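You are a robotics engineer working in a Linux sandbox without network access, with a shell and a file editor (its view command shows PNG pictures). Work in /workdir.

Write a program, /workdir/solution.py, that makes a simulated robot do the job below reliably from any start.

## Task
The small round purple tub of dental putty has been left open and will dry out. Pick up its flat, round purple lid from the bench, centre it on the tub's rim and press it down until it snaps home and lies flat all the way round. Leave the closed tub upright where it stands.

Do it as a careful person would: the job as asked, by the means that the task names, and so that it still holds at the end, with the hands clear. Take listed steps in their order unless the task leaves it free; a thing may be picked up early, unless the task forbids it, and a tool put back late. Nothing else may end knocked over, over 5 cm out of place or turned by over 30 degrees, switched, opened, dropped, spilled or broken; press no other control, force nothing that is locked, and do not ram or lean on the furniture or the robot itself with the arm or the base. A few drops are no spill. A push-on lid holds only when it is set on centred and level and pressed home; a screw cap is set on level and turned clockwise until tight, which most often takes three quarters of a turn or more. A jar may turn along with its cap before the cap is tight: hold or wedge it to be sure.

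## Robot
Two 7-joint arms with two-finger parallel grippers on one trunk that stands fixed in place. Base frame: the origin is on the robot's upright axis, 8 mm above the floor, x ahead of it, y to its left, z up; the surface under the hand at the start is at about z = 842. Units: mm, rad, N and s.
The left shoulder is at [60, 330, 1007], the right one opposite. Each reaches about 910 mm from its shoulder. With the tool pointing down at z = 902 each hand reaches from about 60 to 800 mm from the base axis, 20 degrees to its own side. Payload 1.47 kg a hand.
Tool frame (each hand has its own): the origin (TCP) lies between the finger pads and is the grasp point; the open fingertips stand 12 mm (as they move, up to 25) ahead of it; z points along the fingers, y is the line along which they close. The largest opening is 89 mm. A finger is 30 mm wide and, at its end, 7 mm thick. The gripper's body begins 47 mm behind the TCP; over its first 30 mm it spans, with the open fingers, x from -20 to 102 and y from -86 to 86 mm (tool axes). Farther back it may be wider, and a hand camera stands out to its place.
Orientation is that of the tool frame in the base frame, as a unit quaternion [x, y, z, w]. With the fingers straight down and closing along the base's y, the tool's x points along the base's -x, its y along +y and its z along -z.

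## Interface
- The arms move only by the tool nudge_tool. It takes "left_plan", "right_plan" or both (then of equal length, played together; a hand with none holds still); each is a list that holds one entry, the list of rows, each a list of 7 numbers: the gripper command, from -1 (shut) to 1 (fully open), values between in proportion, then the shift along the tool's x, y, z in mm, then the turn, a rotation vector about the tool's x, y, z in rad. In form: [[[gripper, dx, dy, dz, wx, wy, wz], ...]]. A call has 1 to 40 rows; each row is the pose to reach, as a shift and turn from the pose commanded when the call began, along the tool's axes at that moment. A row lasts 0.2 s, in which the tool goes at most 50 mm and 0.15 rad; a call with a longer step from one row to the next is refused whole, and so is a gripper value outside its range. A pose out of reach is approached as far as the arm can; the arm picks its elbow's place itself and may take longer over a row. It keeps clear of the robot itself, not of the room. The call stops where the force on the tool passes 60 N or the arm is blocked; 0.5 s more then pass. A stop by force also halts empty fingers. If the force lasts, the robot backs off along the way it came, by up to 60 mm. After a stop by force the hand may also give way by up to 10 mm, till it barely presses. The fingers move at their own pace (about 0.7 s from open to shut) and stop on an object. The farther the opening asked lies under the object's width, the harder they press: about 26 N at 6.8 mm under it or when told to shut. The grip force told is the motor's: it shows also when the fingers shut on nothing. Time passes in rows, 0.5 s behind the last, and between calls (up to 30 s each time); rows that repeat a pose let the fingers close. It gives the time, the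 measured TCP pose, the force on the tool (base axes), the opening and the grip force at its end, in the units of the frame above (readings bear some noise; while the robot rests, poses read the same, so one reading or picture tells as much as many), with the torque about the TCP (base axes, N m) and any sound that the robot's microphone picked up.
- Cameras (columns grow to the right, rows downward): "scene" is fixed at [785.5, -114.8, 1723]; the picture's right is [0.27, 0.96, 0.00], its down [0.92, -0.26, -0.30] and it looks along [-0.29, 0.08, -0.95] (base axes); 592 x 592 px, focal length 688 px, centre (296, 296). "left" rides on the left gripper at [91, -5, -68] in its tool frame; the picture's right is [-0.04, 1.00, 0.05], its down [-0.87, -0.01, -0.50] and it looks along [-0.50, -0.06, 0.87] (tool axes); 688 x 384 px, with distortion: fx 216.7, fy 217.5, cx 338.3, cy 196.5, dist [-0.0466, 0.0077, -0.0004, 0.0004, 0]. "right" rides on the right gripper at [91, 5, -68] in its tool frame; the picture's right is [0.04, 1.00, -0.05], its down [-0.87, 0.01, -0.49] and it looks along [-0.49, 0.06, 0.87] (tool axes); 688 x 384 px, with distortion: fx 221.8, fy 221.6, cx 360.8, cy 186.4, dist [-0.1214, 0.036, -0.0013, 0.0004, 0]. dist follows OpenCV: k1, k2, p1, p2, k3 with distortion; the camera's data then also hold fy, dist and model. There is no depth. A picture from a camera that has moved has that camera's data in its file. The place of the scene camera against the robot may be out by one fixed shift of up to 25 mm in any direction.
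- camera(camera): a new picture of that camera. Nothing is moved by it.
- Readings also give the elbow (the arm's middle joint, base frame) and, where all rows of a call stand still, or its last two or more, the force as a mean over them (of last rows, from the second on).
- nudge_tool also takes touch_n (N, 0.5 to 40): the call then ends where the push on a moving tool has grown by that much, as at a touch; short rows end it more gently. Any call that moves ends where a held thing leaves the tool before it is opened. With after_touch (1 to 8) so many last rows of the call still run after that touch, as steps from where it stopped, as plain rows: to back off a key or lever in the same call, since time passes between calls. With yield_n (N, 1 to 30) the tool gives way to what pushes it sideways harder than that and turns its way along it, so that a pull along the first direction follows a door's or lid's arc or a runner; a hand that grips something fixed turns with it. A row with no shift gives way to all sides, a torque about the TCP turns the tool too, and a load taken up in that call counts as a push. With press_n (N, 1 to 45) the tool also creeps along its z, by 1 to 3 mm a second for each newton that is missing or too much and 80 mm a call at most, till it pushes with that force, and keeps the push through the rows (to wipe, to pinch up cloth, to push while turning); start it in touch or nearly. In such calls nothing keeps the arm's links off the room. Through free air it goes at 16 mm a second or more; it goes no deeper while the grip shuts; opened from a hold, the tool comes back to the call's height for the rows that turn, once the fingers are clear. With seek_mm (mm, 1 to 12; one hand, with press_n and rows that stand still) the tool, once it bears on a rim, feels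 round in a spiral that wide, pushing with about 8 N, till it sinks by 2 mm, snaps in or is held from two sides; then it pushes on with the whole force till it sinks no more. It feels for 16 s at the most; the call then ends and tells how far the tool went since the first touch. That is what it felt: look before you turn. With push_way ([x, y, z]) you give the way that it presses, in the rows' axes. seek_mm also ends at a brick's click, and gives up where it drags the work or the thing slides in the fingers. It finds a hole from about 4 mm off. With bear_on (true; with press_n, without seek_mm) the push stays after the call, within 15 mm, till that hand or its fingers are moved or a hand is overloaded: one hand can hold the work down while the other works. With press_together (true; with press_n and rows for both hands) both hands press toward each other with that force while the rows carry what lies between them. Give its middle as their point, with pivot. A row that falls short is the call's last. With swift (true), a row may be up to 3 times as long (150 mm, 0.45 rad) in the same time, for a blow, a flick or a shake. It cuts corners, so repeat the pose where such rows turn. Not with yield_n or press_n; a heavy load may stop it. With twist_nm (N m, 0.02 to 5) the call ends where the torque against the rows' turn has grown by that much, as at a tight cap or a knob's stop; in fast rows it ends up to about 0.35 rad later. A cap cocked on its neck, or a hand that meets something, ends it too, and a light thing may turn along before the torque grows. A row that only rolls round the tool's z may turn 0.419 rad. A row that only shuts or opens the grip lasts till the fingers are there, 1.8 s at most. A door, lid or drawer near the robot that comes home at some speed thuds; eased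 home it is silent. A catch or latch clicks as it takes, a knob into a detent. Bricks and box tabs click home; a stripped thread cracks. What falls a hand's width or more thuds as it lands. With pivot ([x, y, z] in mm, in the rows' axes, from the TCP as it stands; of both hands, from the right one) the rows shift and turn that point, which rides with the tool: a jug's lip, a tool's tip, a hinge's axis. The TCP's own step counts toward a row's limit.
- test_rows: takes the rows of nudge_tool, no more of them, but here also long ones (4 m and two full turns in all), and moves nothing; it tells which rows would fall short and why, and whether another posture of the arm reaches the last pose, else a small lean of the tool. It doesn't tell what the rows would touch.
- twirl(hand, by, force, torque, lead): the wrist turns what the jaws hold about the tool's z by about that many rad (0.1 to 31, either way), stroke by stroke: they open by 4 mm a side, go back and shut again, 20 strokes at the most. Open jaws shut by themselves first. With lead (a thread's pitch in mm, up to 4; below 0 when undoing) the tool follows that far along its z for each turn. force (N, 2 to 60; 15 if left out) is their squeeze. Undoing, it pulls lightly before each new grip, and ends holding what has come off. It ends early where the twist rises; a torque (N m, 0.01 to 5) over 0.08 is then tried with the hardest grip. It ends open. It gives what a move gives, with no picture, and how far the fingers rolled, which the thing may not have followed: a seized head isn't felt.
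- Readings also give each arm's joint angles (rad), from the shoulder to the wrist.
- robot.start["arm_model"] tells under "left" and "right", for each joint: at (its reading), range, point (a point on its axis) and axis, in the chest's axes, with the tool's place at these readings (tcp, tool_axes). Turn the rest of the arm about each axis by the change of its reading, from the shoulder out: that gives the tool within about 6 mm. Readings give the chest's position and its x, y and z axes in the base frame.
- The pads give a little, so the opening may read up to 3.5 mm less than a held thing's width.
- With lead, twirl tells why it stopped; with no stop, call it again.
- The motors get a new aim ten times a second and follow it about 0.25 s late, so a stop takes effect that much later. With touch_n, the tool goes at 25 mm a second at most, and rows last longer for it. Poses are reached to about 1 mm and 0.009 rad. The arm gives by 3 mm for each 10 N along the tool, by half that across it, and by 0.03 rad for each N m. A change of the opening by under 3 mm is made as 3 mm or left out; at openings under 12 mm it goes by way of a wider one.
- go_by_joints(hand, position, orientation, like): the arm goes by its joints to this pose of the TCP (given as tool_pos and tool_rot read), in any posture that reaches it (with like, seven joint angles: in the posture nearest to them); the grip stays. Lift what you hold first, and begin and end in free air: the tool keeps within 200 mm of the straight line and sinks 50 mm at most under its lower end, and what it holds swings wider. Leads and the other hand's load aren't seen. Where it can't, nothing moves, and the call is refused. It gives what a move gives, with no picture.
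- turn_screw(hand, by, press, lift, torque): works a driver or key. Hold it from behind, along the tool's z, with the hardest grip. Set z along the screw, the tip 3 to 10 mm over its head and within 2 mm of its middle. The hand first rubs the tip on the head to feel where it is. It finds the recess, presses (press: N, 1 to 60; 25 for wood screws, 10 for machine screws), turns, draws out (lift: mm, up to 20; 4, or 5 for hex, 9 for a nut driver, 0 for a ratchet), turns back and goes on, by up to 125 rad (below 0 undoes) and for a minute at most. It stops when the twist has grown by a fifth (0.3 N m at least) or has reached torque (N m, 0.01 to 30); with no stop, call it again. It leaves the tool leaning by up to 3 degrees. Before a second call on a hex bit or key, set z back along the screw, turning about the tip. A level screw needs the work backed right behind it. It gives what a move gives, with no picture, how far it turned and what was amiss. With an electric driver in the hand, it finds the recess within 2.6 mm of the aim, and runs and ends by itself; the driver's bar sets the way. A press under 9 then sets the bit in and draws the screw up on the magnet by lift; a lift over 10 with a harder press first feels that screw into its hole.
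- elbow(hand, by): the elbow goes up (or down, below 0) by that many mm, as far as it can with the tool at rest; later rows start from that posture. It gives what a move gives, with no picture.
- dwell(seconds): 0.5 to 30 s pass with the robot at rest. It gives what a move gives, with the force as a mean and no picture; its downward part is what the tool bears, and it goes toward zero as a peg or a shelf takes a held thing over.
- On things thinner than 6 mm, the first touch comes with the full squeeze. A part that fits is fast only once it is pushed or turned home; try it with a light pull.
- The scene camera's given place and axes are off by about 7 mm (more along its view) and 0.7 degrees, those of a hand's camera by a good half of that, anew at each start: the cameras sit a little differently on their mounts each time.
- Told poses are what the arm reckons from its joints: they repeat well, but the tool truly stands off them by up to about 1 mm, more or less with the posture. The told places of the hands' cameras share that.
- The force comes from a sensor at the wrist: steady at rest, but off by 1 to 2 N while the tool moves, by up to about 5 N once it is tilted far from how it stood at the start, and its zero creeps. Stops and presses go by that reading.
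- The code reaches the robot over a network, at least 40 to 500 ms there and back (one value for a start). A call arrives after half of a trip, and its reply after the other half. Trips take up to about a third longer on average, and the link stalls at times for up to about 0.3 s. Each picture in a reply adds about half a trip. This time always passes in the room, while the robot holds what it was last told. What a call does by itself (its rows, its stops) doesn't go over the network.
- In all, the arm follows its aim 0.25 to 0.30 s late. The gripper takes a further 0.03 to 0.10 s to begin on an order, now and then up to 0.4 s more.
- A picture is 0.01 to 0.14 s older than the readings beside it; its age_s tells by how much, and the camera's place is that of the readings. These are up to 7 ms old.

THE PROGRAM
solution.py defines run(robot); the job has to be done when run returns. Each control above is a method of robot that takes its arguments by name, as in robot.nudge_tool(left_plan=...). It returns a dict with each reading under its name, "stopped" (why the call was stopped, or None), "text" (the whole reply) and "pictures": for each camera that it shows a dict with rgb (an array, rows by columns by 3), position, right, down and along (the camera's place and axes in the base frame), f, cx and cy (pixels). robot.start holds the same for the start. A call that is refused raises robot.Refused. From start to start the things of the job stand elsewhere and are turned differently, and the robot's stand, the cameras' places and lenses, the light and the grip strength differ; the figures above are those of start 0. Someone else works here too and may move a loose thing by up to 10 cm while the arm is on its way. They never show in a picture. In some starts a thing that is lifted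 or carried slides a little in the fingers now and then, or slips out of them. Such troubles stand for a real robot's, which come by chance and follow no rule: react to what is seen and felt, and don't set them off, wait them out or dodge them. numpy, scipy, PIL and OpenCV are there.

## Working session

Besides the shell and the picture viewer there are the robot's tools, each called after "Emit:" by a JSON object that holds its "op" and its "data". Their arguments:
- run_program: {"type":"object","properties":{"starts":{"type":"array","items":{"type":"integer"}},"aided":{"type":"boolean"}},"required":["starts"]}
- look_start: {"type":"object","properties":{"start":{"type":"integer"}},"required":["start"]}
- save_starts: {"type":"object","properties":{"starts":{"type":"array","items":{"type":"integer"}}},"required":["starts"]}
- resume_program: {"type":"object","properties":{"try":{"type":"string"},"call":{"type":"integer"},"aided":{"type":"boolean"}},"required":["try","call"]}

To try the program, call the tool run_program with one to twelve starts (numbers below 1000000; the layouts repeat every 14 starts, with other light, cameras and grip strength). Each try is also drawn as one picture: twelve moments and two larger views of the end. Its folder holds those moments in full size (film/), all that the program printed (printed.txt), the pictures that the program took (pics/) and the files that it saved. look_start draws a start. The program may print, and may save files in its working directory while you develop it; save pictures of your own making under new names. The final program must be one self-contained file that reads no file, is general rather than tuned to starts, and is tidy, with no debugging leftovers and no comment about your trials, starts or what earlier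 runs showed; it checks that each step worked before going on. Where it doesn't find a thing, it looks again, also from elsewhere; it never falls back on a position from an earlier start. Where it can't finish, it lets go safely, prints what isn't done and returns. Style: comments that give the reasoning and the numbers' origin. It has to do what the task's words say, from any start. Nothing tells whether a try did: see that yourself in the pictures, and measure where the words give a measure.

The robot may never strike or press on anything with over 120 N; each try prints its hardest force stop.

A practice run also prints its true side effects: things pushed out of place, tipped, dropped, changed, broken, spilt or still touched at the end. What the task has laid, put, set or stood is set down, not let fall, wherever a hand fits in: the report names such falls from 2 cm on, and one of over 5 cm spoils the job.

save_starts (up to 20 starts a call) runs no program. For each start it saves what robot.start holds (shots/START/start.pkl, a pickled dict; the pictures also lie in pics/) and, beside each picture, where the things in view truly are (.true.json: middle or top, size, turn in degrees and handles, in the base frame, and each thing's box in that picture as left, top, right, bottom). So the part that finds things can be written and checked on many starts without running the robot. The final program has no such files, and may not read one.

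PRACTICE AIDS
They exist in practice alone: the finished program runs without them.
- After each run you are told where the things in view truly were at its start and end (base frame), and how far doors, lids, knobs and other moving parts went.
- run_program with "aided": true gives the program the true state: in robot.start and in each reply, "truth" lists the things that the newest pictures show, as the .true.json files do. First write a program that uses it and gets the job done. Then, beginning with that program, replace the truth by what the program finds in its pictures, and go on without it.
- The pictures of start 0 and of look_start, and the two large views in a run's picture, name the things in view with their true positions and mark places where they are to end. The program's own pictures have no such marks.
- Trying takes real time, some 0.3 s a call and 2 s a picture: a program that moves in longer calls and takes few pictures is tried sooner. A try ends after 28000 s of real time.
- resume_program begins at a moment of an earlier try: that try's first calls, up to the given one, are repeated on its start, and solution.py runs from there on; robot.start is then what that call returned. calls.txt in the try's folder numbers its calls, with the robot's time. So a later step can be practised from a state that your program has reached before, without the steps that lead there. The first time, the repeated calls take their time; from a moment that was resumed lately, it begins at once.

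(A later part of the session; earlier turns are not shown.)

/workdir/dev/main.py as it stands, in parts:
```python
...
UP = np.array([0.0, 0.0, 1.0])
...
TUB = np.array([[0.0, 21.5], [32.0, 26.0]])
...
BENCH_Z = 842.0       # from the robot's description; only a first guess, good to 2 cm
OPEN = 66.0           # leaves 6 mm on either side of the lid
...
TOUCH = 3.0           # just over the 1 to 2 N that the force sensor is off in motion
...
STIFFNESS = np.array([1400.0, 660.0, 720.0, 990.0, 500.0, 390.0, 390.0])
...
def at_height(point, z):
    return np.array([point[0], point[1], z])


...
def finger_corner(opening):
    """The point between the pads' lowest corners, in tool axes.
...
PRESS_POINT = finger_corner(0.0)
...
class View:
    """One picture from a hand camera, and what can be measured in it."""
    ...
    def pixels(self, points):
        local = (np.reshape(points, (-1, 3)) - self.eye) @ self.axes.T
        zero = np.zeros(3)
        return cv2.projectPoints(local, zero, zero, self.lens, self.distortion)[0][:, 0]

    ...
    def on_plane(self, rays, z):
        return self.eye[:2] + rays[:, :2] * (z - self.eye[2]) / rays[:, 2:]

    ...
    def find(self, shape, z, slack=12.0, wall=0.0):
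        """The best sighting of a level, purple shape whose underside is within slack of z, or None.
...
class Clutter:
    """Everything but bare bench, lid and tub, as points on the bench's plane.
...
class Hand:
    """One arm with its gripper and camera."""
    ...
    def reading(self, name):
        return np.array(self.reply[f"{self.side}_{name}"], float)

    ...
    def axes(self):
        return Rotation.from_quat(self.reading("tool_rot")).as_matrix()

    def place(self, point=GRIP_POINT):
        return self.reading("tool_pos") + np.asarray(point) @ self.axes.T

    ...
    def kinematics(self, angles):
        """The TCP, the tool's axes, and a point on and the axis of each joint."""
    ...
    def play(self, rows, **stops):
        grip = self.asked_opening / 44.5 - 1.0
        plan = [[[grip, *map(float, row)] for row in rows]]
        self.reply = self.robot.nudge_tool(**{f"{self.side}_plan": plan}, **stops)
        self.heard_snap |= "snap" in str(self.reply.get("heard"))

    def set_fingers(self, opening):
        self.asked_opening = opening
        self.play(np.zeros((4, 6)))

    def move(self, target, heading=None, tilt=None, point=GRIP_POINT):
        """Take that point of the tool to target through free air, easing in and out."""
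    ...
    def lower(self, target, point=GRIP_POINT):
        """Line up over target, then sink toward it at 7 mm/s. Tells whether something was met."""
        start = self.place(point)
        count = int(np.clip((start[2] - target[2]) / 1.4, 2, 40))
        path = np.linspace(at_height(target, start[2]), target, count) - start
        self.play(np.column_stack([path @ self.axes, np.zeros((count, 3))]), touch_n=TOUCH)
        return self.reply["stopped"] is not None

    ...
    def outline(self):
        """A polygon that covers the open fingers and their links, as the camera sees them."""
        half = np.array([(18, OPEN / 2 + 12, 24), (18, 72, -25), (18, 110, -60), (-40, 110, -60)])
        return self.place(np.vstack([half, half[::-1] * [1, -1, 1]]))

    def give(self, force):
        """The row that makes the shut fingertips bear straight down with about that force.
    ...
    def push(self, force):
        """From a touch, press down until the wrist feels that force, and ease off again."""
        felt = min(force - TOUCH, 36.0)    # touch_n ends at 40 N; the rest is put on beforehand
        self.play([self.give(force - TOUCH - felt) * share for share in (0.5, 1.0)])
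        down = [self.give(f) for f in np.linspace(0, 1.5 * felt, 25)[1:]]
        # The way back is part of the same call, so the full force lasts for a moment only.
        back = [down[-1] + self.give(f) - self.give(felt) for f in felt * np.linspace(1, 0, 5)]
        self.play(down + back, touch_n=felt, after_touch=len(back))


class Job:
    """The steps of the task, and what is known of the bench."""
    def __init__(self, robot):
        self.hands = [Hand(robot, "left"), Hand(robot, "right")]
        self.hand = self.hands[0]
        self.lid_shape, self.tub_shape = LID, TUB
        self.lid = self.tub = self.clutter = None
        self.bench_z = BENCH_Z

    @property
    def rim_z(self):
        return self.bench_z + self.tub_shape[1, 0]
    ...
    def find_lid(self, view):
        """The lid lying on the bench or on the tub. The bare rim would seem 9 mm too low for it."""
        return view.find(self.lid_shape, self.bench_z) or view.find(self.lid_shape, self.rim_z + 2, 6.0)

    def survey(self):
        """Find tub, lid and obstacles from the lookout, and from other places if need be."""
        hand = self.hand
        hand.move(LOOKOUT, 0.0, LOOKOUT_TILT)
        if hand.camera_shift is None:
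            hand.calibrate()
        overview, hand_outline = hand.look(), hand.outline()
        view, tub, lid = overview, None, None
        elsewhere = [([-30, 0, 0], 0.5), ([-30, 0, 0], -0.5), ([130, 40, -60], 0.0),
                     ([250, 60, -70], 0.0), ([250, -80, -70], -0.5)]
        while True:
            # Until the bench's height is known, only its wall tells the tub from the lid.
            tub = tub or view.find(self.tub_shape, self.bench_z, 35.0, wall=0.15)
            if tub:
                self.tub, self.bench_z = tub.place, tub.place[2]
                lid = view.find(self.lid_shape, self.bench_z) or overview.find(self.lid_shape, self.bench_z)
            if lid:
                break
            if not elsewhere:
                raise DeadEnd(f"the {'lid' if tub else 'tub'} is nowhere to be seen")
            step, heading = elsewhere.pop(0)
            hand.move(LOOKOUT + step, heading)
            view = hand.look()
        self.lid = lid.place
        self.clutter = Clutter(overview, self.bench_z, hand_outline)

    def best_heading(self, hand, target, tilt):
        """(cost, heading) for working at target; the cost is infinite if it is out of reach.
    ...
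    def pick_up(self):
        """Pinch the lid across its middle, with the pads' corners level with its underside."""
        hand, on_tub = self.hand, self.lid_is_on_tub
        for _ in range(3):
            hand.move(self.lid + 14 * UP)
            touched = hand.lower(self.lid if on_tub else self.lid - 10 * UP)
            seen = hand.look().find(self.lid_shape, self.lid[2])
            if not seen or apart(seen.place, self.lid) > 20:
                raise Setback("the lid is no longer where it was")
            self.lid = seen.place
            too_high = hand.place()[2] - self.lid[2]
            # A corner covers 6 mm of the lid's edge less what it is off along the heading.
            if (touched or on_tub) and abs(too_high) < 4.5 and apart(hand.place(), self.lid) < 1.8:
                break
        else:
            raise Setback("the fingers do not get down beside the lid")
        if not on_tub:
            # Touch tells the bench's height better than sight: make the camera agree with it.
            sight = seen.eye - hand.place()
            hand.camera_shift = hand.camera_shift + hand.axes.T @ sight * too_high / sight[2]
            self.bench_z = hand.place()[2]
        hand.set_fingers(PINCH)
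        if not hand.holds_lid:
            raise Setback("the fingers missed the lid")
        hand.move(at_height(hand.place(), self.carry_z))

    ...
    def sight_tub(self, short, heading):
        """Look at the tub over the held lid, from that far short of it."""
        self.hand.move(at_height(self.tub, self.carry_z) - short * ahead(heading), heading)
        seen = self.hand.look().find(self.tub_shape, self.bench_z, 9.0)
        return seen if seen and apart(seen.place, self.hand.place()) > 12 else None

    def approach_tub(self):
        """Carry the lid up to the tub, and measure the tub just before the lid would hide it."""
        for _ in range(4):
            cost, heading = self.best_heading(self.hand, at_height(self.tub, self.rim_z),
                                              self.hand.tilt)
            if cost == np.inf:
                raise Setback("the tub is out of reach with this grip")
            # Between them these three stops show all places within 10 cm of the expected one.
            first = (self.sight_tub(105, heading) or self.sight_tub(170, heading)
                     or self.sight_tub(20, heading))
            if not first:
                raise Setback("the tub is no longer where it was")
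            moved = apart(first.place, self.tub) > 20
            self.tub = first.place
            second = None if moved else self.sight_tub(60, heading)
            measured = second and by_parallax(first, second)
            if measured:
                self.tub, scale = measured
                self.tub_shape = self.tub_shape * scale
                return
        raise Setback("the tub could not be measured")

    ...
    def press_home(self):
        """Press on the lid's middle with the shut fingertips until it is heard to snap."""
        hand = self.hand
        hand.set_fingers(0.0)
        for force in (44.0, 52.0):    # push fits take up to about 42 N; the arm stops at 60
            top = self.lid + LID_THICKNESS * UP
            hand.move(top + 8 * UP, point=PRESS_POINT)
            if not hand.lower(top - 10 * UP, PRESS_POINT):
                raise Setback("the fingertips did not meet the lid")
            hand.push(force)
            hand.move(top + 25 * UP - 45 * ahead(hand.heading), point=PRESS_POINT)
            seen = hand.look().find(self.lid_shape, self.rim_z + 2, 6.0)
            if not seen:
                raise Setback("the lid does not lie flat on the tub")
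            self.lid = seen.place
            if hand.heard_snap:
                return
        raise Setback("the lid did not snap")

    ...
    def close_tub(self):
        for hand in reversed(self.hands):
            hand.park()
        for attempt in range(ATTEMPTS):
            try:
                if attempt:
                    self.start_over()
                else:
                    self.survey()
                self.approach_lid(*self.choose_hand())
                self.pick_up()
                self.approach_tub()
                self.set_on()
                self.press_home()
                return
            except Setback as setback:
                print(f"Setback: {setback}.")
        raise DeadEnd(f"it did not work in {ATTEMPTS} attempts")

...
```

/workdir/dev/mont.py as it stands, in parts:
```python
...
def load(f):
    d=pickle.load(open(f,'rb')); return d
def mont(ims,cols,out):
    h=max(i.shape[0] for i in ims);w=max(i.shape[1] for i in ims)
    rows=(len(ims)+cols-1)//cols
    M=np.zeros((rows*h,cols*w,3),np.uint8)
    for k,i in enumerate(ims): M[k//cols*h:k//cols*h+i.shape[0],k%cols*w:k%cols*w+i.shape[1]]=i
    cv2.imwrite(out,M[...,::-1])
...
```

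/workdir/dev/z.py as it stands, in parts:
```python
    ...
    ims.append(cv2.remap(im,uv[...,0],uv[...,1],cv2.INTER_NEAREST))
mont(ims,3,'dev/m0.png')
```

```bash
cd /workdir && python - <<'E'
s=open('dev/main.py').read()
def rep(a,b):
    global s
    assert s.count(a)==1,a
    s=s.replace(a,b)
rep('''        felt = min(force - TOUCH, 36.0)    # touch_n ends at 40 N; the rest is put on beforehand
        self.play([self.give(force - TOUCH - felt) * share for share in (0.5, 1.0)])
        down = [self.give(f) for f in np.linspace(0, 1.5 * felt, 25)[1:]]
        # The way back is part of the same call, so the full force lasts for a moment only.
        back = [down[-1] + self.give(f) - self.give(felt) for f in felt * np.linspace(1, 0, 5)]
        self.play(down + back, touch_n=felt, after_touch=len(back))
''','''        felt = min(force, 38.0)    # touch_n ends at 40 N; the rest is put on beforehand
        if force > felt:
            self.play([self.give(f) for f in np.linspace(0, force - felt, 5)[1:]])
        # The rows reach well beyond the aim, so that the force ends the call and not the model.
        self.play([self.give(f) for f in np.linspace(0, 1.8 * felt, 30)[1:]], touch_n=felt)
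''')
rep('''press down until the wrist feels that force, and ease off again."""''','''press down until the wrist feels that force; the stop then eases off."""''')
rep('''            too_high = hand.place()[2] - self.lid[2]
''','''            too_high = hand.place(finger_corner(OPEN))[2] - self.lid[2]
''')
rep('''            self.bench_z = hand.place()[2]
''','''            self.bench_z = self.lid[2] + too_high
''')
rep("abs(too_high) < 4.5","abs(too_high) < 5.0")
rep('''                self.tub, self.bench_z = tub.place, tub.place[2]
                lid = view.find(self.lid_shape, self.bench_z) or overview.find(self.lid_shape, self.bench_z)
''','''                if self.tub is None:
                    self.bench_z = tub.place[2]
                self.tub = tub.place
                lid = self.find_lid(view) or self.find_lid(overview)
''')
rep('''        for force in (44.0, 52.0):    # push fits take up to about 42 N; the arm stops at 60
''','''        self.pressed = True
        for force in (30.0, 45.0, 52.0):    # push fits take up to about 42 N; the arm stops at 60
''')
rep('''        self.bench_z = BENCH_Z

''','''        self.bench_z = BENCH_Z
        self.pressed = False

''')
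rep('''    def approach_tub(self):''','''    def tub_came_along(self):
        """A light pull after a press of unknown outcome: a lid that is home lifts the tub with it.

        The tub is then not to be seen when the lid is drawn aside, and is set back in its place.
        """
        if self.sight_tub(42, self.hand.heading):
            return False
        self.hand.move(at_height(self.tub, self.carry_z))
        return self.hand.lower(at_height(self.tub, self.rim_z - 9))

    def approach_tub(self):''')
rep('''                self.pick_up()
''','''                self.pick_up()
                if self.pressed and self.lid_is_on_tub and self.tub_came_along():
                    self.hand.set_fingers(OPEN)
                    return
''')
open('dev/main.py','w').write(s)
E
cat > dev/x2.py <<'E'
_push=Hand.push
def push(s,force):
    if force==30:
        import pickle
        s.play(np.zeros((3,6))); a=s.reply; row=s.give(20)
        s.play([row*k for k in (.2,.4,.6,.8,1,1,1,1)]); b=s.reply
        pickle.dump((s.side,{k:v for k,v in s.robot.start.items() if k!='pictures'},a,row,b),open('k.pkl','wb'))
        force=12
    _push(s,force)
Hand.push=push
E
cat dev/main.py dev/dbg.py dev/x2.py > solution.py
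cat > dev/cl.py <<'E'
import sys,glob; sys.path.insert(0,'dev')
from main import *; from mont import *
np.set_printoptions(precision=1,suppress=True,linewidth=200)
class R: start=load('shots/0/start.pkl')
ims=[]
for run in sys.argv[1:]:
    d=load(run+'/v02.pkl'); v=View(d['pic'],0); job=Job(R); h=job.hand; h.reply=d['reply']
    job.tub=v.find(TUB,842,35,.15).place; job.bench_z=job.tub[2]; job.lid=job.find_lid(v).place
    c=job.clutter=Clutter(v,job.bench_z,h.outline()); im=d['pic']['rgb'].copy()
    for T,col in ((c.every,(255,255,0)),(c.large,(255,0,0))):
        for u in v.pixels(np.c_[T.data[1:],np.full(len(T.data)-1,job.bench_z)]).round().astype(int): cv2.circle(im,tuple(u),0,col,-1)
    cv2.polylines(im,[v.pixels(h.outline()).astype(np.int32)],True,(0,255,0)); ims.append(im)
    print(run[-8:],[(hh.side[0],t,[round(float(job.best_heading(hh,p,np.radians(t))[0]),1) for p in (job.lid,job.tub+32*UP)]) for hh in job.hands for t in (45,50)])
mont(ims,2,'dev/m0.png')
E
python dev/cl.py runs/011_start*
```

```text
start100 [('l', 45, [1.3, 0.0]), ('l', 50, [0.6, 0.0]), ('r', 45, [0.1, 0.0]), ('r', 50, [0.0, 0.0])]
start101 [('l', 45, [1.1, 10.8]), ('l', 50, [0.6, 6.6]), ('r', 45, [0.0, 0.1]), ('r', 50, [0.0, 0.1])]
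start103 [('l', 45, [1.6, 0.0]), ('l', 50, [0.8, 0.0]), ('r', 45, [0.0, 0.0]), ('r', 50, [0.0, 0.0])]
```

View /workdir/dev/m0.png

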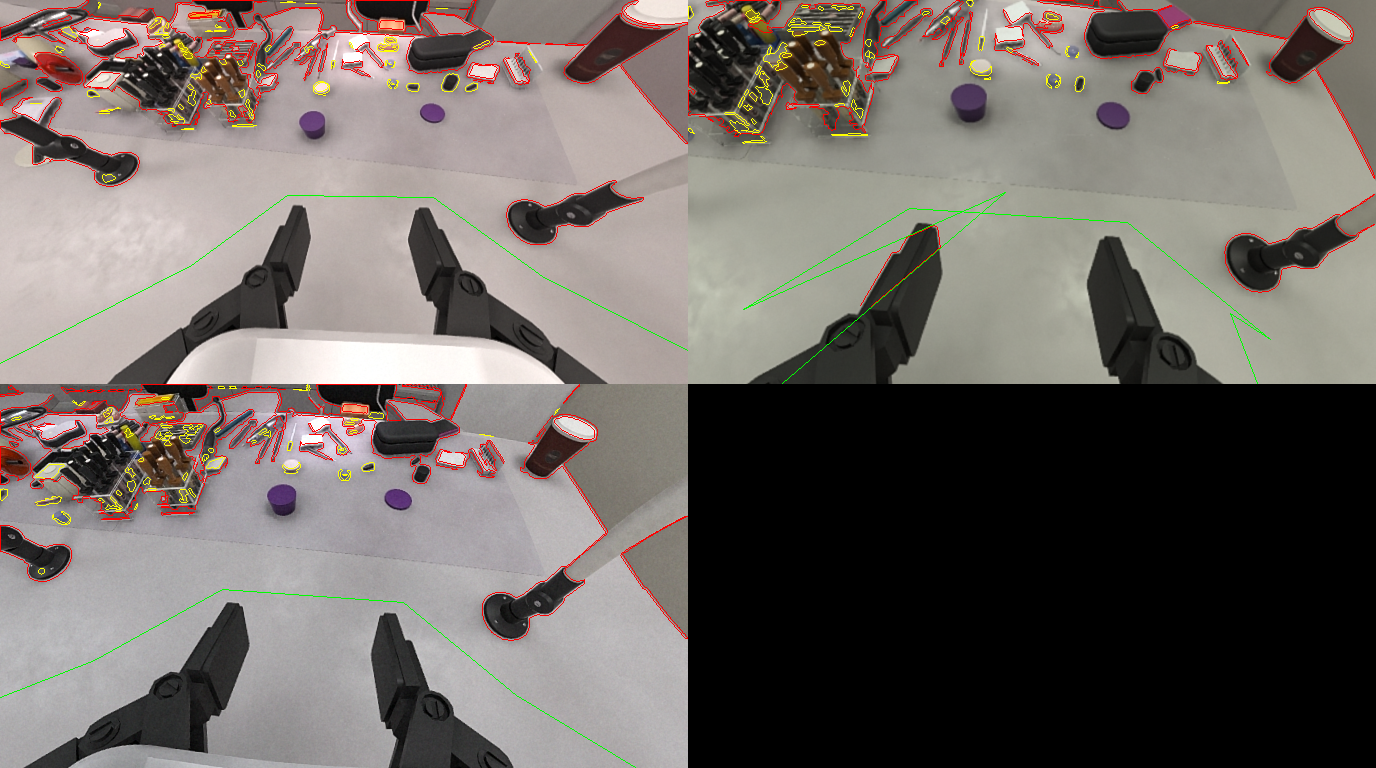

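```bash
cd /workdir && cat > dev/ed.py <<'E'
s=open('/workdir/dev/main.py').read()
def rep(a,b):
    global s
    assert s.count(a)==1,(s.count(a),a)
    s=s.replace(a,b); open('/workdir/dev/main.py','w').write(s)
E
PYTHONPATH=dev python - <<'E'
from ed import rep
rep('''        mask = cv2.fillPoly(mask.astype(np.uint8), [view.pixels(hand_outline).astype(np.int32)], 0)
''','''        mask = ndimage.binary_closing(mask, iterations=4).astype(np.uint8)    # joins thin frames
        own_hand = view.on_plane(hand_outline - view.eye, bench_z).astype(np.float32)
''')
rep('''            points = points[points[:, 0] > view.eye[0]]    # farther back it is the robot itself
''','''            points = [p for p in points.tolist()
                      if p[0] > view.eye[0] and cv2.pointPolygonTest(own_hand, tuple(p), False) < 0]
''')
rep("(18, 72, -25), (18, 110, -60), (-40, 110, -60)]","(18, 70, -25), (18, 105, -60)]")
E
sed -i 's/cv2.polylines[^;]*; //' dev/cl.py; python dev/cl.py runs/011_start*; cat dev/main.py dev/dbg.py dev/x2.py > solution.py
```

```text
start100 [('l', 45, [1.3, 0.0]), ('l', 50, [0.6, 0.0]), ('r', 45, [0.1, 0.0]), ('r', 50, [0.0, 0.0])]
start101 [('l', 45, [0.3, 0.0]), ('l', 50, [0.0, 0.0]), ('r', 45, [0.0, 0.0]), ('r', 50, [0.0, 0.0])]
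start103 [('l', 45, [1.6, 0.0]), ('l', 50, [0.8, 0.0]), ('r', 45, [0.0, 0.0]), ('r', 50, [0.0, 0.0])]
```

Emit:
{"op": "run_program", "data": {"starts": [98,99,106,107,110,111]}}

```text
start 98: the program ran to its end; ended at 77 s after 41 calls; force stops 0; side effects: none; picture: runs/013_start98/film.png
truly, at the start (base frame, mm): putty tub middle [818.0, 36.0, 858.0], turned -164.0 degrees; end lamp lower arm middle [572.0, -333.0, 1119.0], turned to 0.0 degrees (shut -30.0, open 30.0); end lamp swivel middle [539.0, -352.0, 887.0], turned to 0.0 degrees (shut -70.0, open 70.0); syringe screw plunger middle [733.0, 192.0, 935.0], turned to 0.0 degrees (shut 0.0, open 360.0); syringe screw plunger middle [731.0, 226.0, 935.0], turned to 0.0 degrees (shut 0.0, open 360.0); end lamp upper arm middle [731.0, -238.0, 1343.0], turned to 0.0 degrees (shut -35.0, open 35.0); dentine syringe middle [733.0, 192.0, 882.0], turned 101.0 degrees; syringe screw plunger middle [750.0, 227.0, 935.0], turned to 0.0 degrees (shut 0.0, open 360.0); dentine syringe middle [731.0, 226.0, 882.0], turned 97.0 degrees; syringe screw plunger middle [772.0, 195.0, 935.0], turned to 0.0 degrees (shut 0.0, open 360.0)
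truly, at the end (base frame, mm): putty tub middle [814.0, 37.0, 858.0], turned -164.0 degrees; syringe screw plunger middle [733.0, 192.0, 935.0], turned to 0.0 degrees (shut 0.0, open 360.0); syringe screw plunger middle [731.0, 226.0, 935.0], turned to 0.0 degrees (shut 0.0, open 360.0); dentine syringe middle [733.0, 192.0, 882.0], turned 101.0 degrees; syringe screw plunger middle [750.0, 227.0, 935.0], turned to 0.0 degrees (shut 0.0, open 360.0); syringe screw plunger middle [772.0, 195.0, 935.0], turned to 0.0 degrees (shut 0.0, open 360.0); dentine syringe middle [731.0, 226.0, 882.0], turned 97.0 degrees; syringe cap middle [733.0, 192.0, 853.0], turned 101.0 degrees; syringe screw plunger middle [770.0, 229.0, 935.0], turned to 0.0 degrees (shut 0.0, open 360.0); syringe screw plunger middle [791.0, 196.0, 935.0], turned to 0.0 degrees (shut 0.0, open 360.0); dentine syringe middle [750.0, 227.0, 882.0], turned 84.0 degrees; dentine syringe middle [772.0, 195.0, 882.0], turned 99.0 degrees; putty tub lid middle [814.0, 37.0, 878.0], turned 103.0 degrees; dentine syringe rack middle [761.0, 211.0, 874.0], turned 94.0 degrees; syringe cap middle [731.0, 226.0, 853.0], turned 97.0 degrees; syringe screw plunger middle [789.0, 230.0, 935.0], turned to 0.0 degrees (shut 0.0, open 360.0)
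truly, parts that move: end lamp lower arm turns from -30 (shut) to 30 (open) degrees: 0 at the start, 0 to 0 on the way, 0 at the end; end lamp swivel turns from -70 (shut) to 70 (open) degrees: 0 at the start, 0 to 0 on the way, 0 at the end; syringe screw plunger turns from 0 (shut) to 360 (open) degrees: 0 at the start, 0 to 0 on the way, 0 at the end; syringe screw plunger turns from 0 (shut) to 360 (open) degrees: 0 at the start, 0 to 0 on the way, 0 at the end; end lamp upper arm turns from -35 (shut) to 35 (open) degrees: 0 at the start, 0 to 0 on the way, 0 at the end; syringe screw plunger turns from 0 (shut) to 360 (open) degrees: 0 at the start, 0 to 0 on the way, 0 at the end; syringe screw plunger turns from 0 (shut) to 360 (open) degrees: 0 at the start, 0 to 0 on the way, 0 at the end; teaching lamp lower arm turns from -30 (shut) to 30 (open) degrees: 0 at the start, 0 to 0 on the way, 0 at the end
The lid has snapped home and lies flat on the tub.

start 99: the program ran to its end; ended at 67 s after 38 calls; force stops 0; side effects: none; picture: runs/013_start99/film.png
truly, at the start (base frame, mm): putty tub middle [645.0, 144.0, 874.0], turned -19.0 degrees; end lamp lower arm middle [580.0, -135.0, 1136.0], turned to 0.0 degrees (shut -30.0, open 30.0); end lamp swivel middle [551.0, -158.0, 904.0], turned to 0.0 degrees (shut -70.0, open 70.0); end lamp upper arm middle [726.0, -20.0, 1359.0], turned to 0.0 degrees (shut -35.0, open 35.0); syringe screw plunger middle [670.0, 407.0, 952.0], turned to 0.0 degrees (shut 0.0, open 360.0); putty tub lid middle [748.0, 10.0, 861.0], turned 117.0 degrees
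truly, at the end (base frame, mm): end lamp lower arm middle [580.0, -135.0, 1136.0], turned to 0.0 degrees (shut -30.0, open 30.0); end lamp swivel middle [551.0, -158.0, 904.0], turned to 0.0 degrees (shut -70.0, open 70.0); putty tub lid middle [641.0, 143.0, 894.0], turned 148.0 degrees; end lamp upper arm middle [726.0, -20.0, 1359.0], turned to 0.0 degrees (shut -35.0, open 35.0); loose tip cap middle [816.0, 31.0, 863.0], turned -169.0 degrees; stain pot lid middle [841.0, -21.0, 878.0], turned 133.0 degrees; stain pot middle [841.0, -21.0, 865.0], turned 133.0 degrees; syringe screw plunger middle [670.0, 407.0, 952.0], turned to 0.0 degrees (shut 0.0, open 360.0)
truly, parts that move: end lamp lower arm turns from -30 (shut) to 30 (open) degrees: 0 at the start, 0 to 0 on the way, 0 at the end; end lamp swivel turns from -70 (shut) to 70 (open) degrees: 0 at the start, 0 to 0 on the way, 0 at the end; end lamp upper arm turns from -35 (shut) to 35 (open) degrees: 0 at the start, 0 to 0 on the way, 0 at the end; syringe screw plunger turns from 0 (shut) to 360 (open) degrees: 0 at the start, 0 to 0 on the way, 0 at the end; teaching lamp lower arm turns from -30 (shut) to 30 (open) degrees: 0 at the start, 0 to 0 on the way, 0 at the end; teaching lamp swivel turns from -70 (shut) to 70 (open) degrees: -0 at the start, -0 to -0 on the way, -0 at the end; syringe screw plunger turns from 0 (shut) to 360 (open) degrees: 0 at the start, 0 to 0 on the way, 0 at the end; syringe screw plunger turns from 0 (shut) to 360 (open) degrees: -0 at the start, -0 to -0 on the way, -0 at the end
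The lid has snapped home and lies flat on the tub.

start 106: the program ran to its end; ended at 75 s after 38 calls; force stops 0; side effects: none; picture: runs/013_start106/film.png
truly, at the start (base frame, mm): putty tub middle [794.0, 158.0, 868.0], turned -71.0 degrees; end lamp lower arm middle [609.0, -283.0, 1129.0], turned to 0.0 degrees (shut -30.0, open 30.0); syringe screw plunger middle [691.0, 293.0, 945.0], turned to 0.0 degrees (shut 0.0, open 360.0); syringe screw plunger middle [698.0, 260.0, 945.0], turned to 0.0 degrees (shut 0.0, open 360.0); syringe screw plunger middle [664.0, 396.0, 945.0], turned to -0.0 degrees (shut 0.0, open 360.0); syringe screw plunger middle [710.0, 297.0, 945.0], turned to 0.0 degrees (shut 0.0, open 360.0); teaching lamp swivel middle [532.0, 486.0, 897.0], turned to -0.0 degrees (shut -70.0, open 70.0); dentine syringe middle [691.0, 293.0, 892.0], turned 104.0 degrees; dentine syringe middle [698.0, 260.0, 892.0], turned 108.0 degrees; teaching lamp lower arm middle [583.0, 512.0, 1114.0], turned to 0.0 degrees (shut -30.0, open 30.0); syringe screw plunger middle [657.0, 430.0, 945.0], turned to -0.0 degrees (shut 0.0, open 360.0); syringe screw plunger middle [683.0, 400.0, 945.0], turned to -0.0 degrees (shut 0.0, open 360.0); enamel syringe middle [664.0, 396.0, 892.0], turned 112.0 degrees; syringe screw plunger middle [729.0, 301.0, 945.0], turned to 0.0 degrees (shut 0.0, open 360.0); syringe screw plunger middle [736.0, 268.0, 945.0], turned to 0.0 degrees (shut 0.0, open 360.0); dentine syringe middle [710.0, 297.0, 892.0], turned 91.0 degrees
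truly, at the end (base frame, mm): syringe screw plunger middle [698.0, 260.0, 945.0], turned to 0.0 degrees (shut 0.0, open 360.0); dentine syringe middle [698.0, 260.0, 892.0], turned 108.0 degrees; syringe screw plunger middle [691.0, 293.0, 945.0], turned to 0.0 degrees (shut 0.0, open 360.0); syringe screw plunger middle [736.0, 268.0, 945.0], turned to 0.0 degrees (shut 0.0, open 360.0); syringe screw plunger middle [710.0, 297.0, 945.0], turned to 0.0 degrees (shut 0.0, open 360.0); syringe cap middle [698.0, 260.0, 863.0], turned 108.0 degrees; dentine syringe middle [691.0, 293.0, 892.0], turned 104.0 degrees; putty tub lid middle [792.0, 158.0, 887.0], turned 129.0 degrees; syringe screw plunger middle [755.0, 271.0, 945.0], turned to 0.0 degrees (shut 0.0, open 360.0); dentine syringe middle [736.0, 268.0, 892.0], turned 106.0 degrees; syringe screw plunger middle [729.0, 301.0, 945.0], turned to 0.0 degrees (shut 0.0, open 360.0); dentine syringe middle [710.0, 297.0, 892.0], turned 91.0 degrees; dentine syringe rack middle [723.0, 282.0, 884.0], turned 101.0 degrees; syringe cap middle [691.0, 293.0, 863.0], turned 104.0 degrees; dentine syringe middle [755.0, 271.0, 892.0], turned 94.0 degrees; syringe cap middle [736.0, 268.0, 863.0], turned 106.0 degrees
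truly, parts that move: end lamp lower arm turns from -30 (shut) to 30 (open) degrees: 0 at the start, 0 to 0 on the way, 0 at the end; syringe screw plunger turns from 0 (shut) to 360 (open) degrees: 0 at the start, 0 to 0 on the way, 0 at the end; syringe screw plunger turns from 0 (shut) to 360 (open) degrees: 0 at the start, 0 to 0 on the way, 0 at the end; syringe screw plunger turns from 0 (shut) to 360 (open) degrees: -0 at the start, -0 to -0 on the way, -0 at the end; syringe screw plunger turns from 0 (shut) to 360 (open) degrees: 0 at the start, 0 to 0 on the way, 0 at the end; teaching lamp swivel turns from -70 (shut) to 70 (open) degrees: -0 at the start, -0 to -0 on the way, -0 at the end; teaching lamp lower arm turns from -30 (shut) to 30 (open) degrees: 0 at the start, 0 to 0 on the way, 0 at the end; syringe screw plunger turns from 0 (shut) to 360 (open) degrees: -0 at the start, -0 to -0 on the way, -0 at the end
The lid has snapped home and lies flat on the tub.

start 107: the program ran to its end; ended at 81 s after 43 calls; force stops 0; side effects: none; picture: runs/013_start107/film.png
truly, at the start (base frame, mm): putty tub middle [762.0, 96.0, 874.0], turned -36.0 degrees; end lamp lower arm middle [622.0, -288.0, 1135.0], turned to 0.0 degrees (shut -30.0, open 30.0); end lamp swivel middle [589.0, -307.0, 903.0], turned to 0.0 degrees (shut -70.0, open 70.0)
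truly, at the end (base frame, mm): putty tub middle [760.0, 95.0, 874.0], turned -37.0 degrees; putty tub lid middle [760.0, 95.0, 893.0], turned -176.0 degrees; end lamp lower arm middle [622.0, -288.0, 1135.0], turned to 0.0 degrees (shut -30.0, open 30.0); end lamp swivel middle [589.0, -307.0, 903.0], turned to 0.0 degrees (shut -70.0, open 70.0); syringe screw plunger middle [783.0, 238.0, 952.0], turned to -0.0 degrees (shut 0.0, open 360.0); dentine syringe middle [783.0, 238.0, 898.0], turned 101.0 degrees; teaching lamp swivel middle [650.0, 484.0, 903.0], turned to -0.0 degrees (shut -70.0, open 70.0); syringe screw plunger middle [781.0, 271.0, 952.0], turned to -0.0 degrees (shut 0.0, open 360.0); teaching lamp lower arm middle [704.0, 503.0, 1120.0], turned to 0.0 degrees (shut -30.0, open 30.0); syringe screw plunger middle [822.0, 240.0, 952.0], turned to -0.0 degrees (shut 0.0, open 360.0); dentine syringe middle [781.0, 271.0, 898.0], turned 97.0 degrees; syringe screw plunger middle [800.0, 273.0, 952.0], turned to -0.0 degrees (shut 0.0, open 360.0); dentine syringe middle [822.0, 240.0, 898.0], turned 99.0 degrees; dentine syringe middle [800.0, 273.0, 898.0], turned 84.0 degrees; syringe screw plunger middle [820.0, 274.0, 952.0], turned to -0.0 degrees (shut 0.0, open 360.0); dentine syringe rack middle [811.0, 256.0, 890.0], turned 94.0 degrees
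truly, parts that move: end lamp lower arm turns from -30 (shut) to 30 (open) degrees: 0 at the start, 0 to 0 on the way, 0 at the end; end lamp swivel turns from -70 (shut) to 70 (open) degrees: 0 at the start, 0 to 0 on the way, 0 at the end; teaching lamp swivel turns from -70 (shut) to 70 (open) degrees: -0 at the start, -0 to -0 on the way, -0 at the end; teaching lamp lower arm turns from -30 (shut) to 30 (open) degrees: 0 at the start, 0 to 0 on the way, 0 at the end; syringe screw plunger turns from 0 (shut) to 360 (open) degrees: -0 at the start, -0 to -0 on the way, -0 at the end; syringe screw plunger turns from 0 (shut) to 360 (open) degrees: -0 at the start, -0 to -0 on the way, -0 at the end; syringe screw plunger turns from 0 (shut) to 360 (open) degrees: -0 at the start, -0 to -0 on the way, -0 at the end; syringe screw plunger turns from 0 (shut) to 360 (open) degrees: -0 at the start, -0 to -0 on the way, -0 at the end
The lid has snapped home and lies flat on the tub.

start 110: the program ran to its end; ended at 75 s after 43 calls; force stops 0; side effects: none; picture: runs/013_start110/film.png
truly, at the start (base frame, mm): putty tub middle [832.0, 80.0, 872.0], turned 10.0 degrees; end lamp lower arm middle [579.0, -346.0, 1133.0], turned to 0.0 degrees (shut -30.0, open 30.0); end lamp swivel middle [546.0, -365.0, 902.0], turned to 0.0 degrees (shut -70.0, open 70.0); syringe screw plunger middle [745.0, 178.0, 950.0], turned to 0.0 degrees (shut 0.0, open 360.0); syringe screw plunger middle [744.0, 212.0, 950.0], turned to 0.0 degrees (shut 0.0, open 360.0); teaching lamp swivel middle [615.0, 426.0, 902.0], turned to -0.0 degrees (shut -70.0, open 70.0); dentine syringe middle [745.0, 178.0, 896.0], turned 100.0 degrees; dentine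 syringe middle [744.0, 212.0, 896.0], turned 96.0 degrees; syringe screw plunger middle [763.0, 213.0, 950.0], turned to 0.0 degrees (shut 0.0, open 360.0); putty tub lid middle [759.0, -217.0, 859.0], turned 75.0 degrees; syringe screw plunger middle [732.0, 318.0, 950.0], turned to -0.0 degrees (shut 0.0, open 360.0); teaching lamp lower arm middle [670.0, 444.0, 1118.0], turned to 0.0 degrees (shut -30.0, open 30.0); syringe cap middle [745.0, 178.0, 867.0], turned 100.0 degrees; syringe cap middle [744.0, 212.0, 867.0], turned 96.0 degrees; syringe screw plunger middle [784.0, 180.0, 950.0], turned to 0.0 degrees (shut 0.0, open 360.0); dentine syringe middle [763.0, 213.0, 896.0], turned 83.0 degrees
truly, at the end (base frame, mm): putty tub middle [830.0, 79.0, 872.0], turned 10.0 degrees; syringe screw plunger middle [745.0, 178.0, 950.0], turned to 0.0 degrees (shut 0.0, open 360.0); syringe screw plunger middle [744.0, 212.0, 950.0], turned to 0.0 degrees (shut 0.0, open 360.0); dentine syringe middle [745.0, 178.0, 896.0], turned 100.0 degrees; syringe screw plunger middle [763.0, 213.0, 950.0], turned to 0.0 degrees (shut 0.0, open 360.0); dentine syringe middle [744.0, 212.0, 896.0], turned 96.0 degrees; syringe screw plunger middle [784.0, 180.0, 950.0], turned to 0.0 degrees (shut 0.0, open 360.0); teaching lamp lower arm middle [670.0, 444.0, 1118.0], turned to 0.0 degrees (shut -30.0, open 30.0); teaching lamp swivel middle [615.0, 426.0, 902.0], turned to -0.0 degrees (shut -70.0, open 70.0); syringe screw plunger middle [783.0, 214.0, 950.0], turned to 0.0 degrees (shut 0.0, open 360.0); dentine syringe middle [763.0, 213.0, 896.0], turned 83.0 degrees; syringe cap middle [744.0, 212.0, 867.0], turned 96.0 degrees; dentine syringe middle [784.0, 180.0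, 896.0], turned 98.0 degrees; syringe screw plunger middle [804.0, 181.0, 950.0], turned to 0.0 degrees (shut 0.0, open 360.0); dentine syringe rack middle [774.0, 196.0, 888.0], turned 93.0 degrees; end lamp lower arm middle [579.0, -346.0, 1133.0], turned to 0.0 degrees (shut -30.0, open 30.0)
truly, parts that move: end lamp lower arm turns from -30 (shut) to 30 (open) degrees: 0 at the start, 0 to 0 on the way, 0 at the end; end lamp swivel turns from -70 (shut) to 70 (open) degrees: 0 at the start, 0 to 0 on the way, 0 at the end; syringe screw plunger turns from 0 (shut) to 360 (open) degrees: 0 at the start, 0 to 0 on the way, 0 at the end; syringe screw plunger turns from 0 (shut) to 360 (open) degrees: 0 at the start, 0 to 0 on the way, 0 at the end; teaching lamp swivel turns from -70 (shut) to 70 (open) degrees: -0 at the start, -0 to -0 on the way, -0 at the end; syringe screw plunger turns from 0 (shut) to 360 (open) degrees: 0 at the start, 0 to 0 on the way, 0 at the end; syringe screw plunger turns from 0 (shut) to 360 (open) degrees: -0 at the start, -0 to -0 on the way, -0 at the end; teaching lamp lower arm turns from -30 (shut) to 30 (open) degrees: 0 at the start, 0 to 0 on the way, 0 at the end
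The lid has snapped home and lies flat on the tub.

start 111: the program ran to its end; ended at 121 s after 72 calls; force stops 0; side effects: none; picture: runs/013_start111/film.png
truly, at the start (base frame, mm): putty tub middle [629.0, 75.0, 874.0], turned 60.0 degrees; end lamp lower arm middle [568.0, -239.0, 1135.0], turned to 0.0 degrees (shut -30.0, open 30.0); end lamp swivel middle [537.0, -261.0, 903.0], turned to 0.0 degrees (shut -70.0, open 70.0); putty tub lid middle [732.0, -100.0, 861.0], turned 85.0 degrees; syringe screw plunger middle [680.0, 299.0, 952.0], turned to 0.0 degrees (shut 0.0, open 360.0); syringe screw plunger middle [675.0, 332.0, 952.0], turned to 0.0 degrees (shut 0.0, open 360.0); dentine syringe middle [680.0, 299.0, 898.0], turned 106.0 degrees; syringe screw plunger middle [694.0, 335.0, 952.0], turned to 0.0 degrees (shut 0.0, open 360.0); end lamp upper arm middle [718.0, -130.0, 1359.0], turned to 0.0 degrees (shut -35.0, open 35.0); dentine syringe middle [675.0, 332.0, 898.0], turned 102.0 degrees; syringe screw plunger middle [718.0, 305.0, 952.0], turned to 0.0 degrees (shut 0.0, open 360.0); syringe cap middle [680.0, 299.0, 869.0], turned 106.0 degrees; syringe screw plunger middle [713.0, 338.0, 952.0], turned to 0.0 degrees (shut 0.0, open 360.0); dentine syringe middle [694.0, 335.0, 898.0], turned 89.0 degrees; syringe screw plunger middle [738.0, 308.0, 952.0], turned to 0.0 degrees (shut 0.0, open 360.0); syringe cap middle [675.0, 332.0, 869.0], turned 102.0 degrees
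truly, at the end (base frame, mm): putty tub lid middle [619.0, 76.0, 893.0], turned 105.0 degrees; end lamp lower arm middle [568.0, -239.0, 1135.0], turned to 0.0 degrees (shut -30.0, open 30.0); end lamp swivel middle [537.0, -261.0, 903.0], turned to 0.0 degrees (shut -70.0, open 70.0); syringe screw plunger middle [680.0, 299.0, 952.0], turned to 0.0 degrees (shut 0.0, open 360.0); dentine syringe middle [680.0, 299.0, 898.0], turned 106.0 degrees; syringe screw plunger middle [675.0, 332.0, 952.0], turned to 0.0 degrees (shut 0.0, open 360.0); syringe screw plunger middle [718.0, 305.0, 952.0], turned to 0.0 degrees (shut 0.0, open 360.0); syringe cap middle [680.0, 299.0, 869.0], turned 106.0 degrees; loose tip cap middle [810.0, -54.0, 863.0], turned -179.0 degrees; dentine syringe middle [675.0, 332.0, 898.0], turned 102.0 degrees; dentine syringe middle [718.0, 305.0, 898.0], turned 104.0 degrees; felt polishing pad middle [799.0, 167.0, 864.0], turned 75.0 degrees; dentine syringe rack middle [706.0, 320.0, 890.0], turned 99.0 degrees; syringe screw plunger middle [713.0, 338.0, 952.0], turned to 0.0 degrees (shut 0.0, open 360.0); end lamp upper arm middle [718.0, -130.0, 1359.0], turned to 0.0 degrees (shut -35.0, open 35.0); dentine syringe middle [694.0, 335.0, 898.0], turned 89.0 degrees
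truly, parts that move: end lamp lower arm turns from -30 (shut) to 30 (open) degrees: 0 at the start, 0 to 0 on the way, 0 at the end; end lamp swivel turns from -70 (shut) to 70 (open) degrees: 0 at the start, 0 to 0 on the way, 0 at the end; syringe screw plunger turns from 0 (shut) to 360 (open) degrees: 0 at the start, 0 to 0 on the way, 0 at the end; syringe screw plunger turns from 0 (shut) to 360 (open) degrees: 0 at the start, 0 to 0 on the way, 0 at the end; syringe screw plunger turns from 0 (shut) to 360 (open) degrees: 0 at the start, 0 to 0 on the way, 0 at the end; end lamp upper arm turns from -35 (shut) to 35 (open) degrees: 0 at the start, 0 to 0 on the way, 0 at the end; syringe screw plunger turns from 0 (shut) to 360 (open) degrees: 0 at the start, 0 to 0 on the way, 0 at the end; syringe screw plunger turns from 0 (shut) to 360 (open) degrees: 0 at the start, 0 to 0 on the way, 0 at the end
Setback: the lid has slipped out of the fingers.
Setback: the lid has slipped out of the fingers.
The lid has snapped home and lies flat on the tub.
```

```bash
cd /workdir && cat > dev/fitk2.py <<'E'
import sys,glob; sys.path.insert(0,'dev')
from main import *; from mont import *
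np.set_printoptions(precision=1,suppress=True,linewidth=200)
D=[]
for f in sorted(glob.glob('runs/*/k.pkl')):
    side,st,a,row,b=load(f)
    class R: start=st
    h=Hand(R,side); h.reply=a; A=h.axes; t=h.reading('tool_pos'); F0=h.reading('wrist_force'); p0=h.place(PRESS_POINT)
    Ac=A@Rotation.from_rotvec(row[3:]).as_matrix(); pc=t+A@row[:3]+Ac@PRESS_POINT
    h.reply=b; F=h.reading('wrist_force')-F0; d=h.place(PRESS_POINT)-pc; w=Rotation.from_matrix(h.axes@Ac.T).as_rotvec()
    tcp,ax,P,J=h.kinematics(h.reading('joint angles')); L=np.cross(J,tcp+ax@PRESS_POINT-P)/1000
    D.append((L,J,F,d,w)); print(f[5:-6],side,'F',F,'moved',h.place(PRESS_POINT)-p0,'defl',d,w*1e3)
def res(c):
    return np.concatenate([np.r_[L.T@(L@F*c)-d,(J.T@(L@F*c)-w*1e3)/4] for L,J,F,d,w in D]+[(c*STIFFNESS/1000-1)*1.0])
c0=1000/STIFFNESS
f=least_squares(res,c0); print(1000/f.x); print(np.c_[res(c0)[:-7].reshape(-1,6),f.fun[:-7].reshape(-1,6)])
E
python dev/fitk2.py; cat > dev/sm.py <<'E'
import sys,re,numpy as np
for run in sys.argv[1:]:
    L=open(run+'/log.txt').read().split('\n'); out=[]
    for l in L:
        m=re.match(r'\s*([\d.]+) (\w) (\w+) (\w+) \[([^\]]*)\] \[([^\]]*)\]',l)
        if not m: continue
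        k=m[3]+'.'+m[4]; hd=' '.join(str(round(float(x))) for x in m[6].split())
        if k=='pick_up.lower': out.append(f'P({m[2]} {hd})')
        if k=='set_on.lower': out.append(f'S({hd})')
        if k=='press_home.lower': out.append('press')
        if k=='survey.move': out.append('sv')
        if k=='put_aside.lower': out.append('aside')
        if 'snap' in l: out.append('SNAP')
        if 'left the tool' in l: out.append('SLIP:'+m[3])
        for w in ('thud','blocked','reach','short'):
            if w in l: out.append(w.upper())
    sup=[float(x) for x in re.findall(r'\]\), ([\d.]+),',' '.join(L))]
    print(run[5:],' '.join(out),'minsup',min(sup),'none',sum(' None r' in l for l in L))
E
python dev/sm.py runs/013*; python dev/held.py runs/013* | cut -c1-70
```

```text
013_start106 sv P(l -27 45) S(21 45) press SNAP minsup 0.92 none 0
013_start107 sv sv P(r -26 45) S(17 45) press SNAP minsup 0.88 none 0
013_start110 sv sv P(r -35 50) S(23 50) press SNAP minsup 0.83 none 0
013_start111 sv P(l -21 45) SLIP:sight_tub P(l -19 45) SLIP:sight_tub P(l 2 45) S(14 45) press press SNAP minsup 0.83 none 0
013_start98 sv P(l -38 50) P(l -38 50) S(2 50) press SNAP minsup 0.88 none 0
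013_start99 sv P(l -2 45) S(29 45) press SNAP minsup 0.88 none 0
runs/013_start106
   v06.pkl 38.6 53.9 24.1 (array([-0.3,  0.6, -0.4]), 1.0)
   v07.pkl 40.9 53.9 23.7 (array([-0.5,  0.6, -0.2]), 0.88)
   v08.pkl 43.5 53.9 24.0 (array([-0.5,  0.4, -0.2]), 0.96)
   v09.pkl 46.6 53.9 23.7 (array([ 0. ,  0.6, -0.3]), 0.92)
runs/013_start107
   v08.pkl 48.0 53.6 23.8 (array([ 1.4,  0.8, -0.2]), 1.0)
   v09.pkl 50.1 53.6 23.6 (array([ 1.5,  1. , -0.4]), 0.88)
   v10.pkl 52.5 53.6 23.1 (array([ 1.6,  1.2, -0.1]), 0.96)
   v11.pkl 55.4 53.6 23.7 (array([ 1.6,  0.3, -0.2]), 1.0)
runs/013_start110
   v08.pkl 44.3 53.8 21.4 (array([-0.9, -0.3, -0.4]), 0.92)
   v09.pkl 46.1 53.8 21.3 (array([-0.6, -0.1, -0.5]), 0.83)
   v10.pkl 48.3 53.8 22.2 (array([-0.7,  0.1, -0.4]), 0.92)
   v11.pkl 50.8 53.8 21.5 (array([-0.6, -0.4,  0. ]), 0.92)
runs/013_start111
   v14.pkl 75.2 54.0 23.2 (array([-0.3, -0. , -0.5]), 1.0)
   v15.pkl 77.4 54.0 23.7 (array([-0.2, -0.3, -0.4]), 0.92)
   v16.pkl 79.7 54.0 24.1 (array([-0.3, -0.5, -0.3]), 0.92)
   v17.pkl 82.2 54.0 23.7 (array([-0.3, -0.2, -0.3]), 0.92)
runs/013_start98
   v07.pkl 42.7 53.2 23.5 (array([-0.7, -0.4, -1.1]), 1.0)
   v08.pkl 45.0 53.2 24.1 (array([-0.9, -0.2, -1.5]), 0.92)
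   v09.pkl 47.5 53.2 22.7 (array([-0.7, -0.3, -1.3]), 1.0)
   v10.pkl 50.2 53.2 23.4 (array([-0.7, -0.1, -1.4]), 1.0)
runs/013_start99
   v06.pkl 34.3 53.2 22.5 (array([ 0.1,  0.1, -0.5]), 0.96)
   v07.pkl 36.2 53.2 22.7 (array([ 0.3, -0.1, -0.3]), 0.96)
   v08.pkl 38.6 53.2 23.0 (array([-0.1, -0.2, -0.5]), 0.96)
   v09.pkl 41.1 53.2 23.4 (array([ 0.3, -0.4, -0.5]), 0.96)Traceback (most recent call last):
  File "/workdir/dev/fitk2.py", line 6, in <module>
    side,st,a,row,b=load(f)
    ^^^^^^^^^^^^^^^
ValueError: too many values to unpack (expected 5)
```

```bash
cd /workdir && sed -i "s#runs/\*/k.pkl#runs/01[3-9]*/k.pkl#" dev/fitk2.py && python dev/fitk2.py; sed 's/ q \[[^]]*\]//; s/array//' runs/013_start111/log.txt | grep -v -e look -e find | cut -c1-150 | sed -n '9,13p;19,23p;36,50p'
```

```text
013_start106 left F [ 3.6 -0.3 16.9] moved [-2.3  0.1 -1.7] defl [ 4.2 -0.3 17.3] [ -3.8 -24.7   0.5]
013_start107 right F [ 3.2  0.9 21.6] moved [-0.6 -0.4 -0.9] defl [ 5.9  3.8 27.1] [ 25.8 -42.1   0.2]
013_start110 right F [ 3.1  1.  20.7] moved [-0.6 -0.3 -1.8] defl [ 5.5  3.5 30.1] [ 18.4 -44.1   1.3]
013_start111 left F [ 3.2  0.8 13. ] moved [-2.3 -0.3 -0.3] defl [ 3.5 -1.3 10.2] [-10.5 -22.8   1.6]
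013_start98 left F [ 4.1 -0.1 20. ] moved [-1.2  0.5 -0.6] defl [ 5.  -1.3 22.9] [ -7.2 -33.3  -5.9]
013_start99 left F [ 3.5  0.3 11.6] moved [-1.9 -0.4 -0.4] defl [ 3.5 -0.8  9.2] [ -3.2 -15.5  -1.5]
[-4346.4   926.9   591.3   667.4   468.8   597.9   391.6]
[[ 1.8  0.1 -0.2 -1.2 -1.3 -0.7  2.   0.1 -0.5 -0.2 -0.9 -0.8]
 [ 1.5 -0.   4.3  0.8 -0.2  0.5  1.3  0.3  0.8 -0.6  0.7  0.7]
 [ 0.8 -0.2  4.1  1.4 -0.7 -0.2 -0.1  0.8 -0.5  0.2  0.7  0.5]
 [ 1.   1.7 -2.5  0.7  1.8 -0.2  1.2  1.1 -1.6  0.8  1.6 -0.2]
 [ 1.6  0.5  1.9 -1.5 -1.3  1.3  1.2 -0.2 -0.1 -0.1 -0.6  0.8]
 [ 0.3  1.  -2.7 -0.5  0.5  0.2  0.7  0.6 -1.7 -0.4  0.2  0.2]]
  26.3 l pick_up lower [732.7 -99.2 858.1] [-21.4  45. ] F [-0.6  0.4  0.8] op 66.0 ["stopped in row 13 (left hand): the force on the tool changed by 
  28.5 l pick_up set_fingers [ 732.4 -100.3  860. ] [-21.4  45. ] F [-0.8 -0.6  2.7] op 53.6 
  30.2 l pick_up move [732.2 -99.1 897.8] [-21.4  45. ] F [ 0.1  0.  -0.1] op 54.0 
  32.5 l sight_tub move [681.6 -63.7 898.8] [14.4 45. ] F [ 0.  -0.1  0.1] op 44.0 ['stopped in row 8 (left hand): the held thing left the tool; the c
  34.2 l let_go set_fingers [681.6 -63.5 898.7] [14.4 45. ] F [-0.1  0.1  0. ] op 66.0 
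  48.0 l pick_up lower [706.6 -80.1 857.9] [-19.2  45. ] F [-0.3  0.2  0.5] op 66.0 ["stopped in row 15 (left hand): the force on the tool changed by 
  50.5 l pick_up set_fingers [707.3 -79.6 859.8] [-19.2  45. ] F [-0.7  0.5  2.8] op 53.2 
  52.1 l pick_up move [707.1 -79.6 897.7] [-19.2  45. ] F [-0.1 -0.1 -0.2] op 53.2 
  55.6 l sight_tub move [572.5  14.6 898.7] [14.4 45. ] F [-0.2 -0.7 -0.1] op 44.0 ['stopped in row 14 (left hand): the held thing left the tool; the 
  57.3 l let_go set_fingers [572.8  14.3 898.7] [14.4 45. ] F [-0.1 -0.5  0. ] op 66.0 
  84.3 l set_on set_fingers [629.4  74.1 892.6] [14.4 45. ] F [ 0.2 -0.5 -0.2] op 65.6 
  85.4 l set_on move [629.5  74.6 912.2] [14.4 45. ] F [ 0.1 -0.7 -0.2] op 65.6 
  87.8 l press_home set_fingers [631.3  74.5 911.5] [14.4 45. ] F [ 0.1 -0.6 -0.1] op 0.0 
  88.9 l press_home move [628.6  74.1 906.4] [14.4 45. ] F [ 0.3 -0.6  0. ] op 0.0 
  91.3 l press_home lower [629.9  75.2 897.8] [14.4 45. ] F [ 0.  -0.8  0.6] op 0.0 ["stopped in row 9 (left hand): the force on the tool changed by a
  92.6 l press_home push [630.   75.2 897.8] [14.4 45. ] F [ 0.  -0.6  0.2] op 0.0 
  94.9 l press_home push [627.7  74.8 897.6] [14.4 45. ] F [ 3.2  0.2 13.2] op 0.0 
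 100.8 l push push [625.9  74.9 898. ] [14.4 45. ] F [-0.6 -0.5  2.1] op 0.0 ["stopped in row 26 (left hand): the force on the tool changed by as much
 102.2 l press_home move [585.8  63.1 922.1] [14.4 45. ] F [ 0.2 -0.8 -0.2] op 0.0 
 103.8 l press_home move [626.1  74.9 906. ] [14.4 45. ] F [ 0.1 -0.6  0. ] op 0.0 
 106.3 l press_home lower [625.8  73.9 898. ] [14.4 45. ] F [ 0.2 -0.7  0.7] op 0.0 ["stopped in row 9 (left hand): the force on the tool changed by a
 107.8 l push push [625.6  73.8 897.9] [14.4 45. ] F [ 0.6 -0.4  5.7] op 0.0 
 113.9 l push push [620.5  75.  896.7] [14.4 45. ] F [ 0.1 -0.9  2.8] op 0.0 ['heard: snap', "stopped in row 27 (left hand): the force on the tool cha
 115.4 l press_home move [581.6  63.7 921.5] [14.4 45. ] F [ 0.2 -0.9 -0.3] op 0.0 
 116.8 l let_go move [581.5  63.1 935.2] [14.4 45. ] F [ 0.2 -0.7 -0.4] op 0.0 
```

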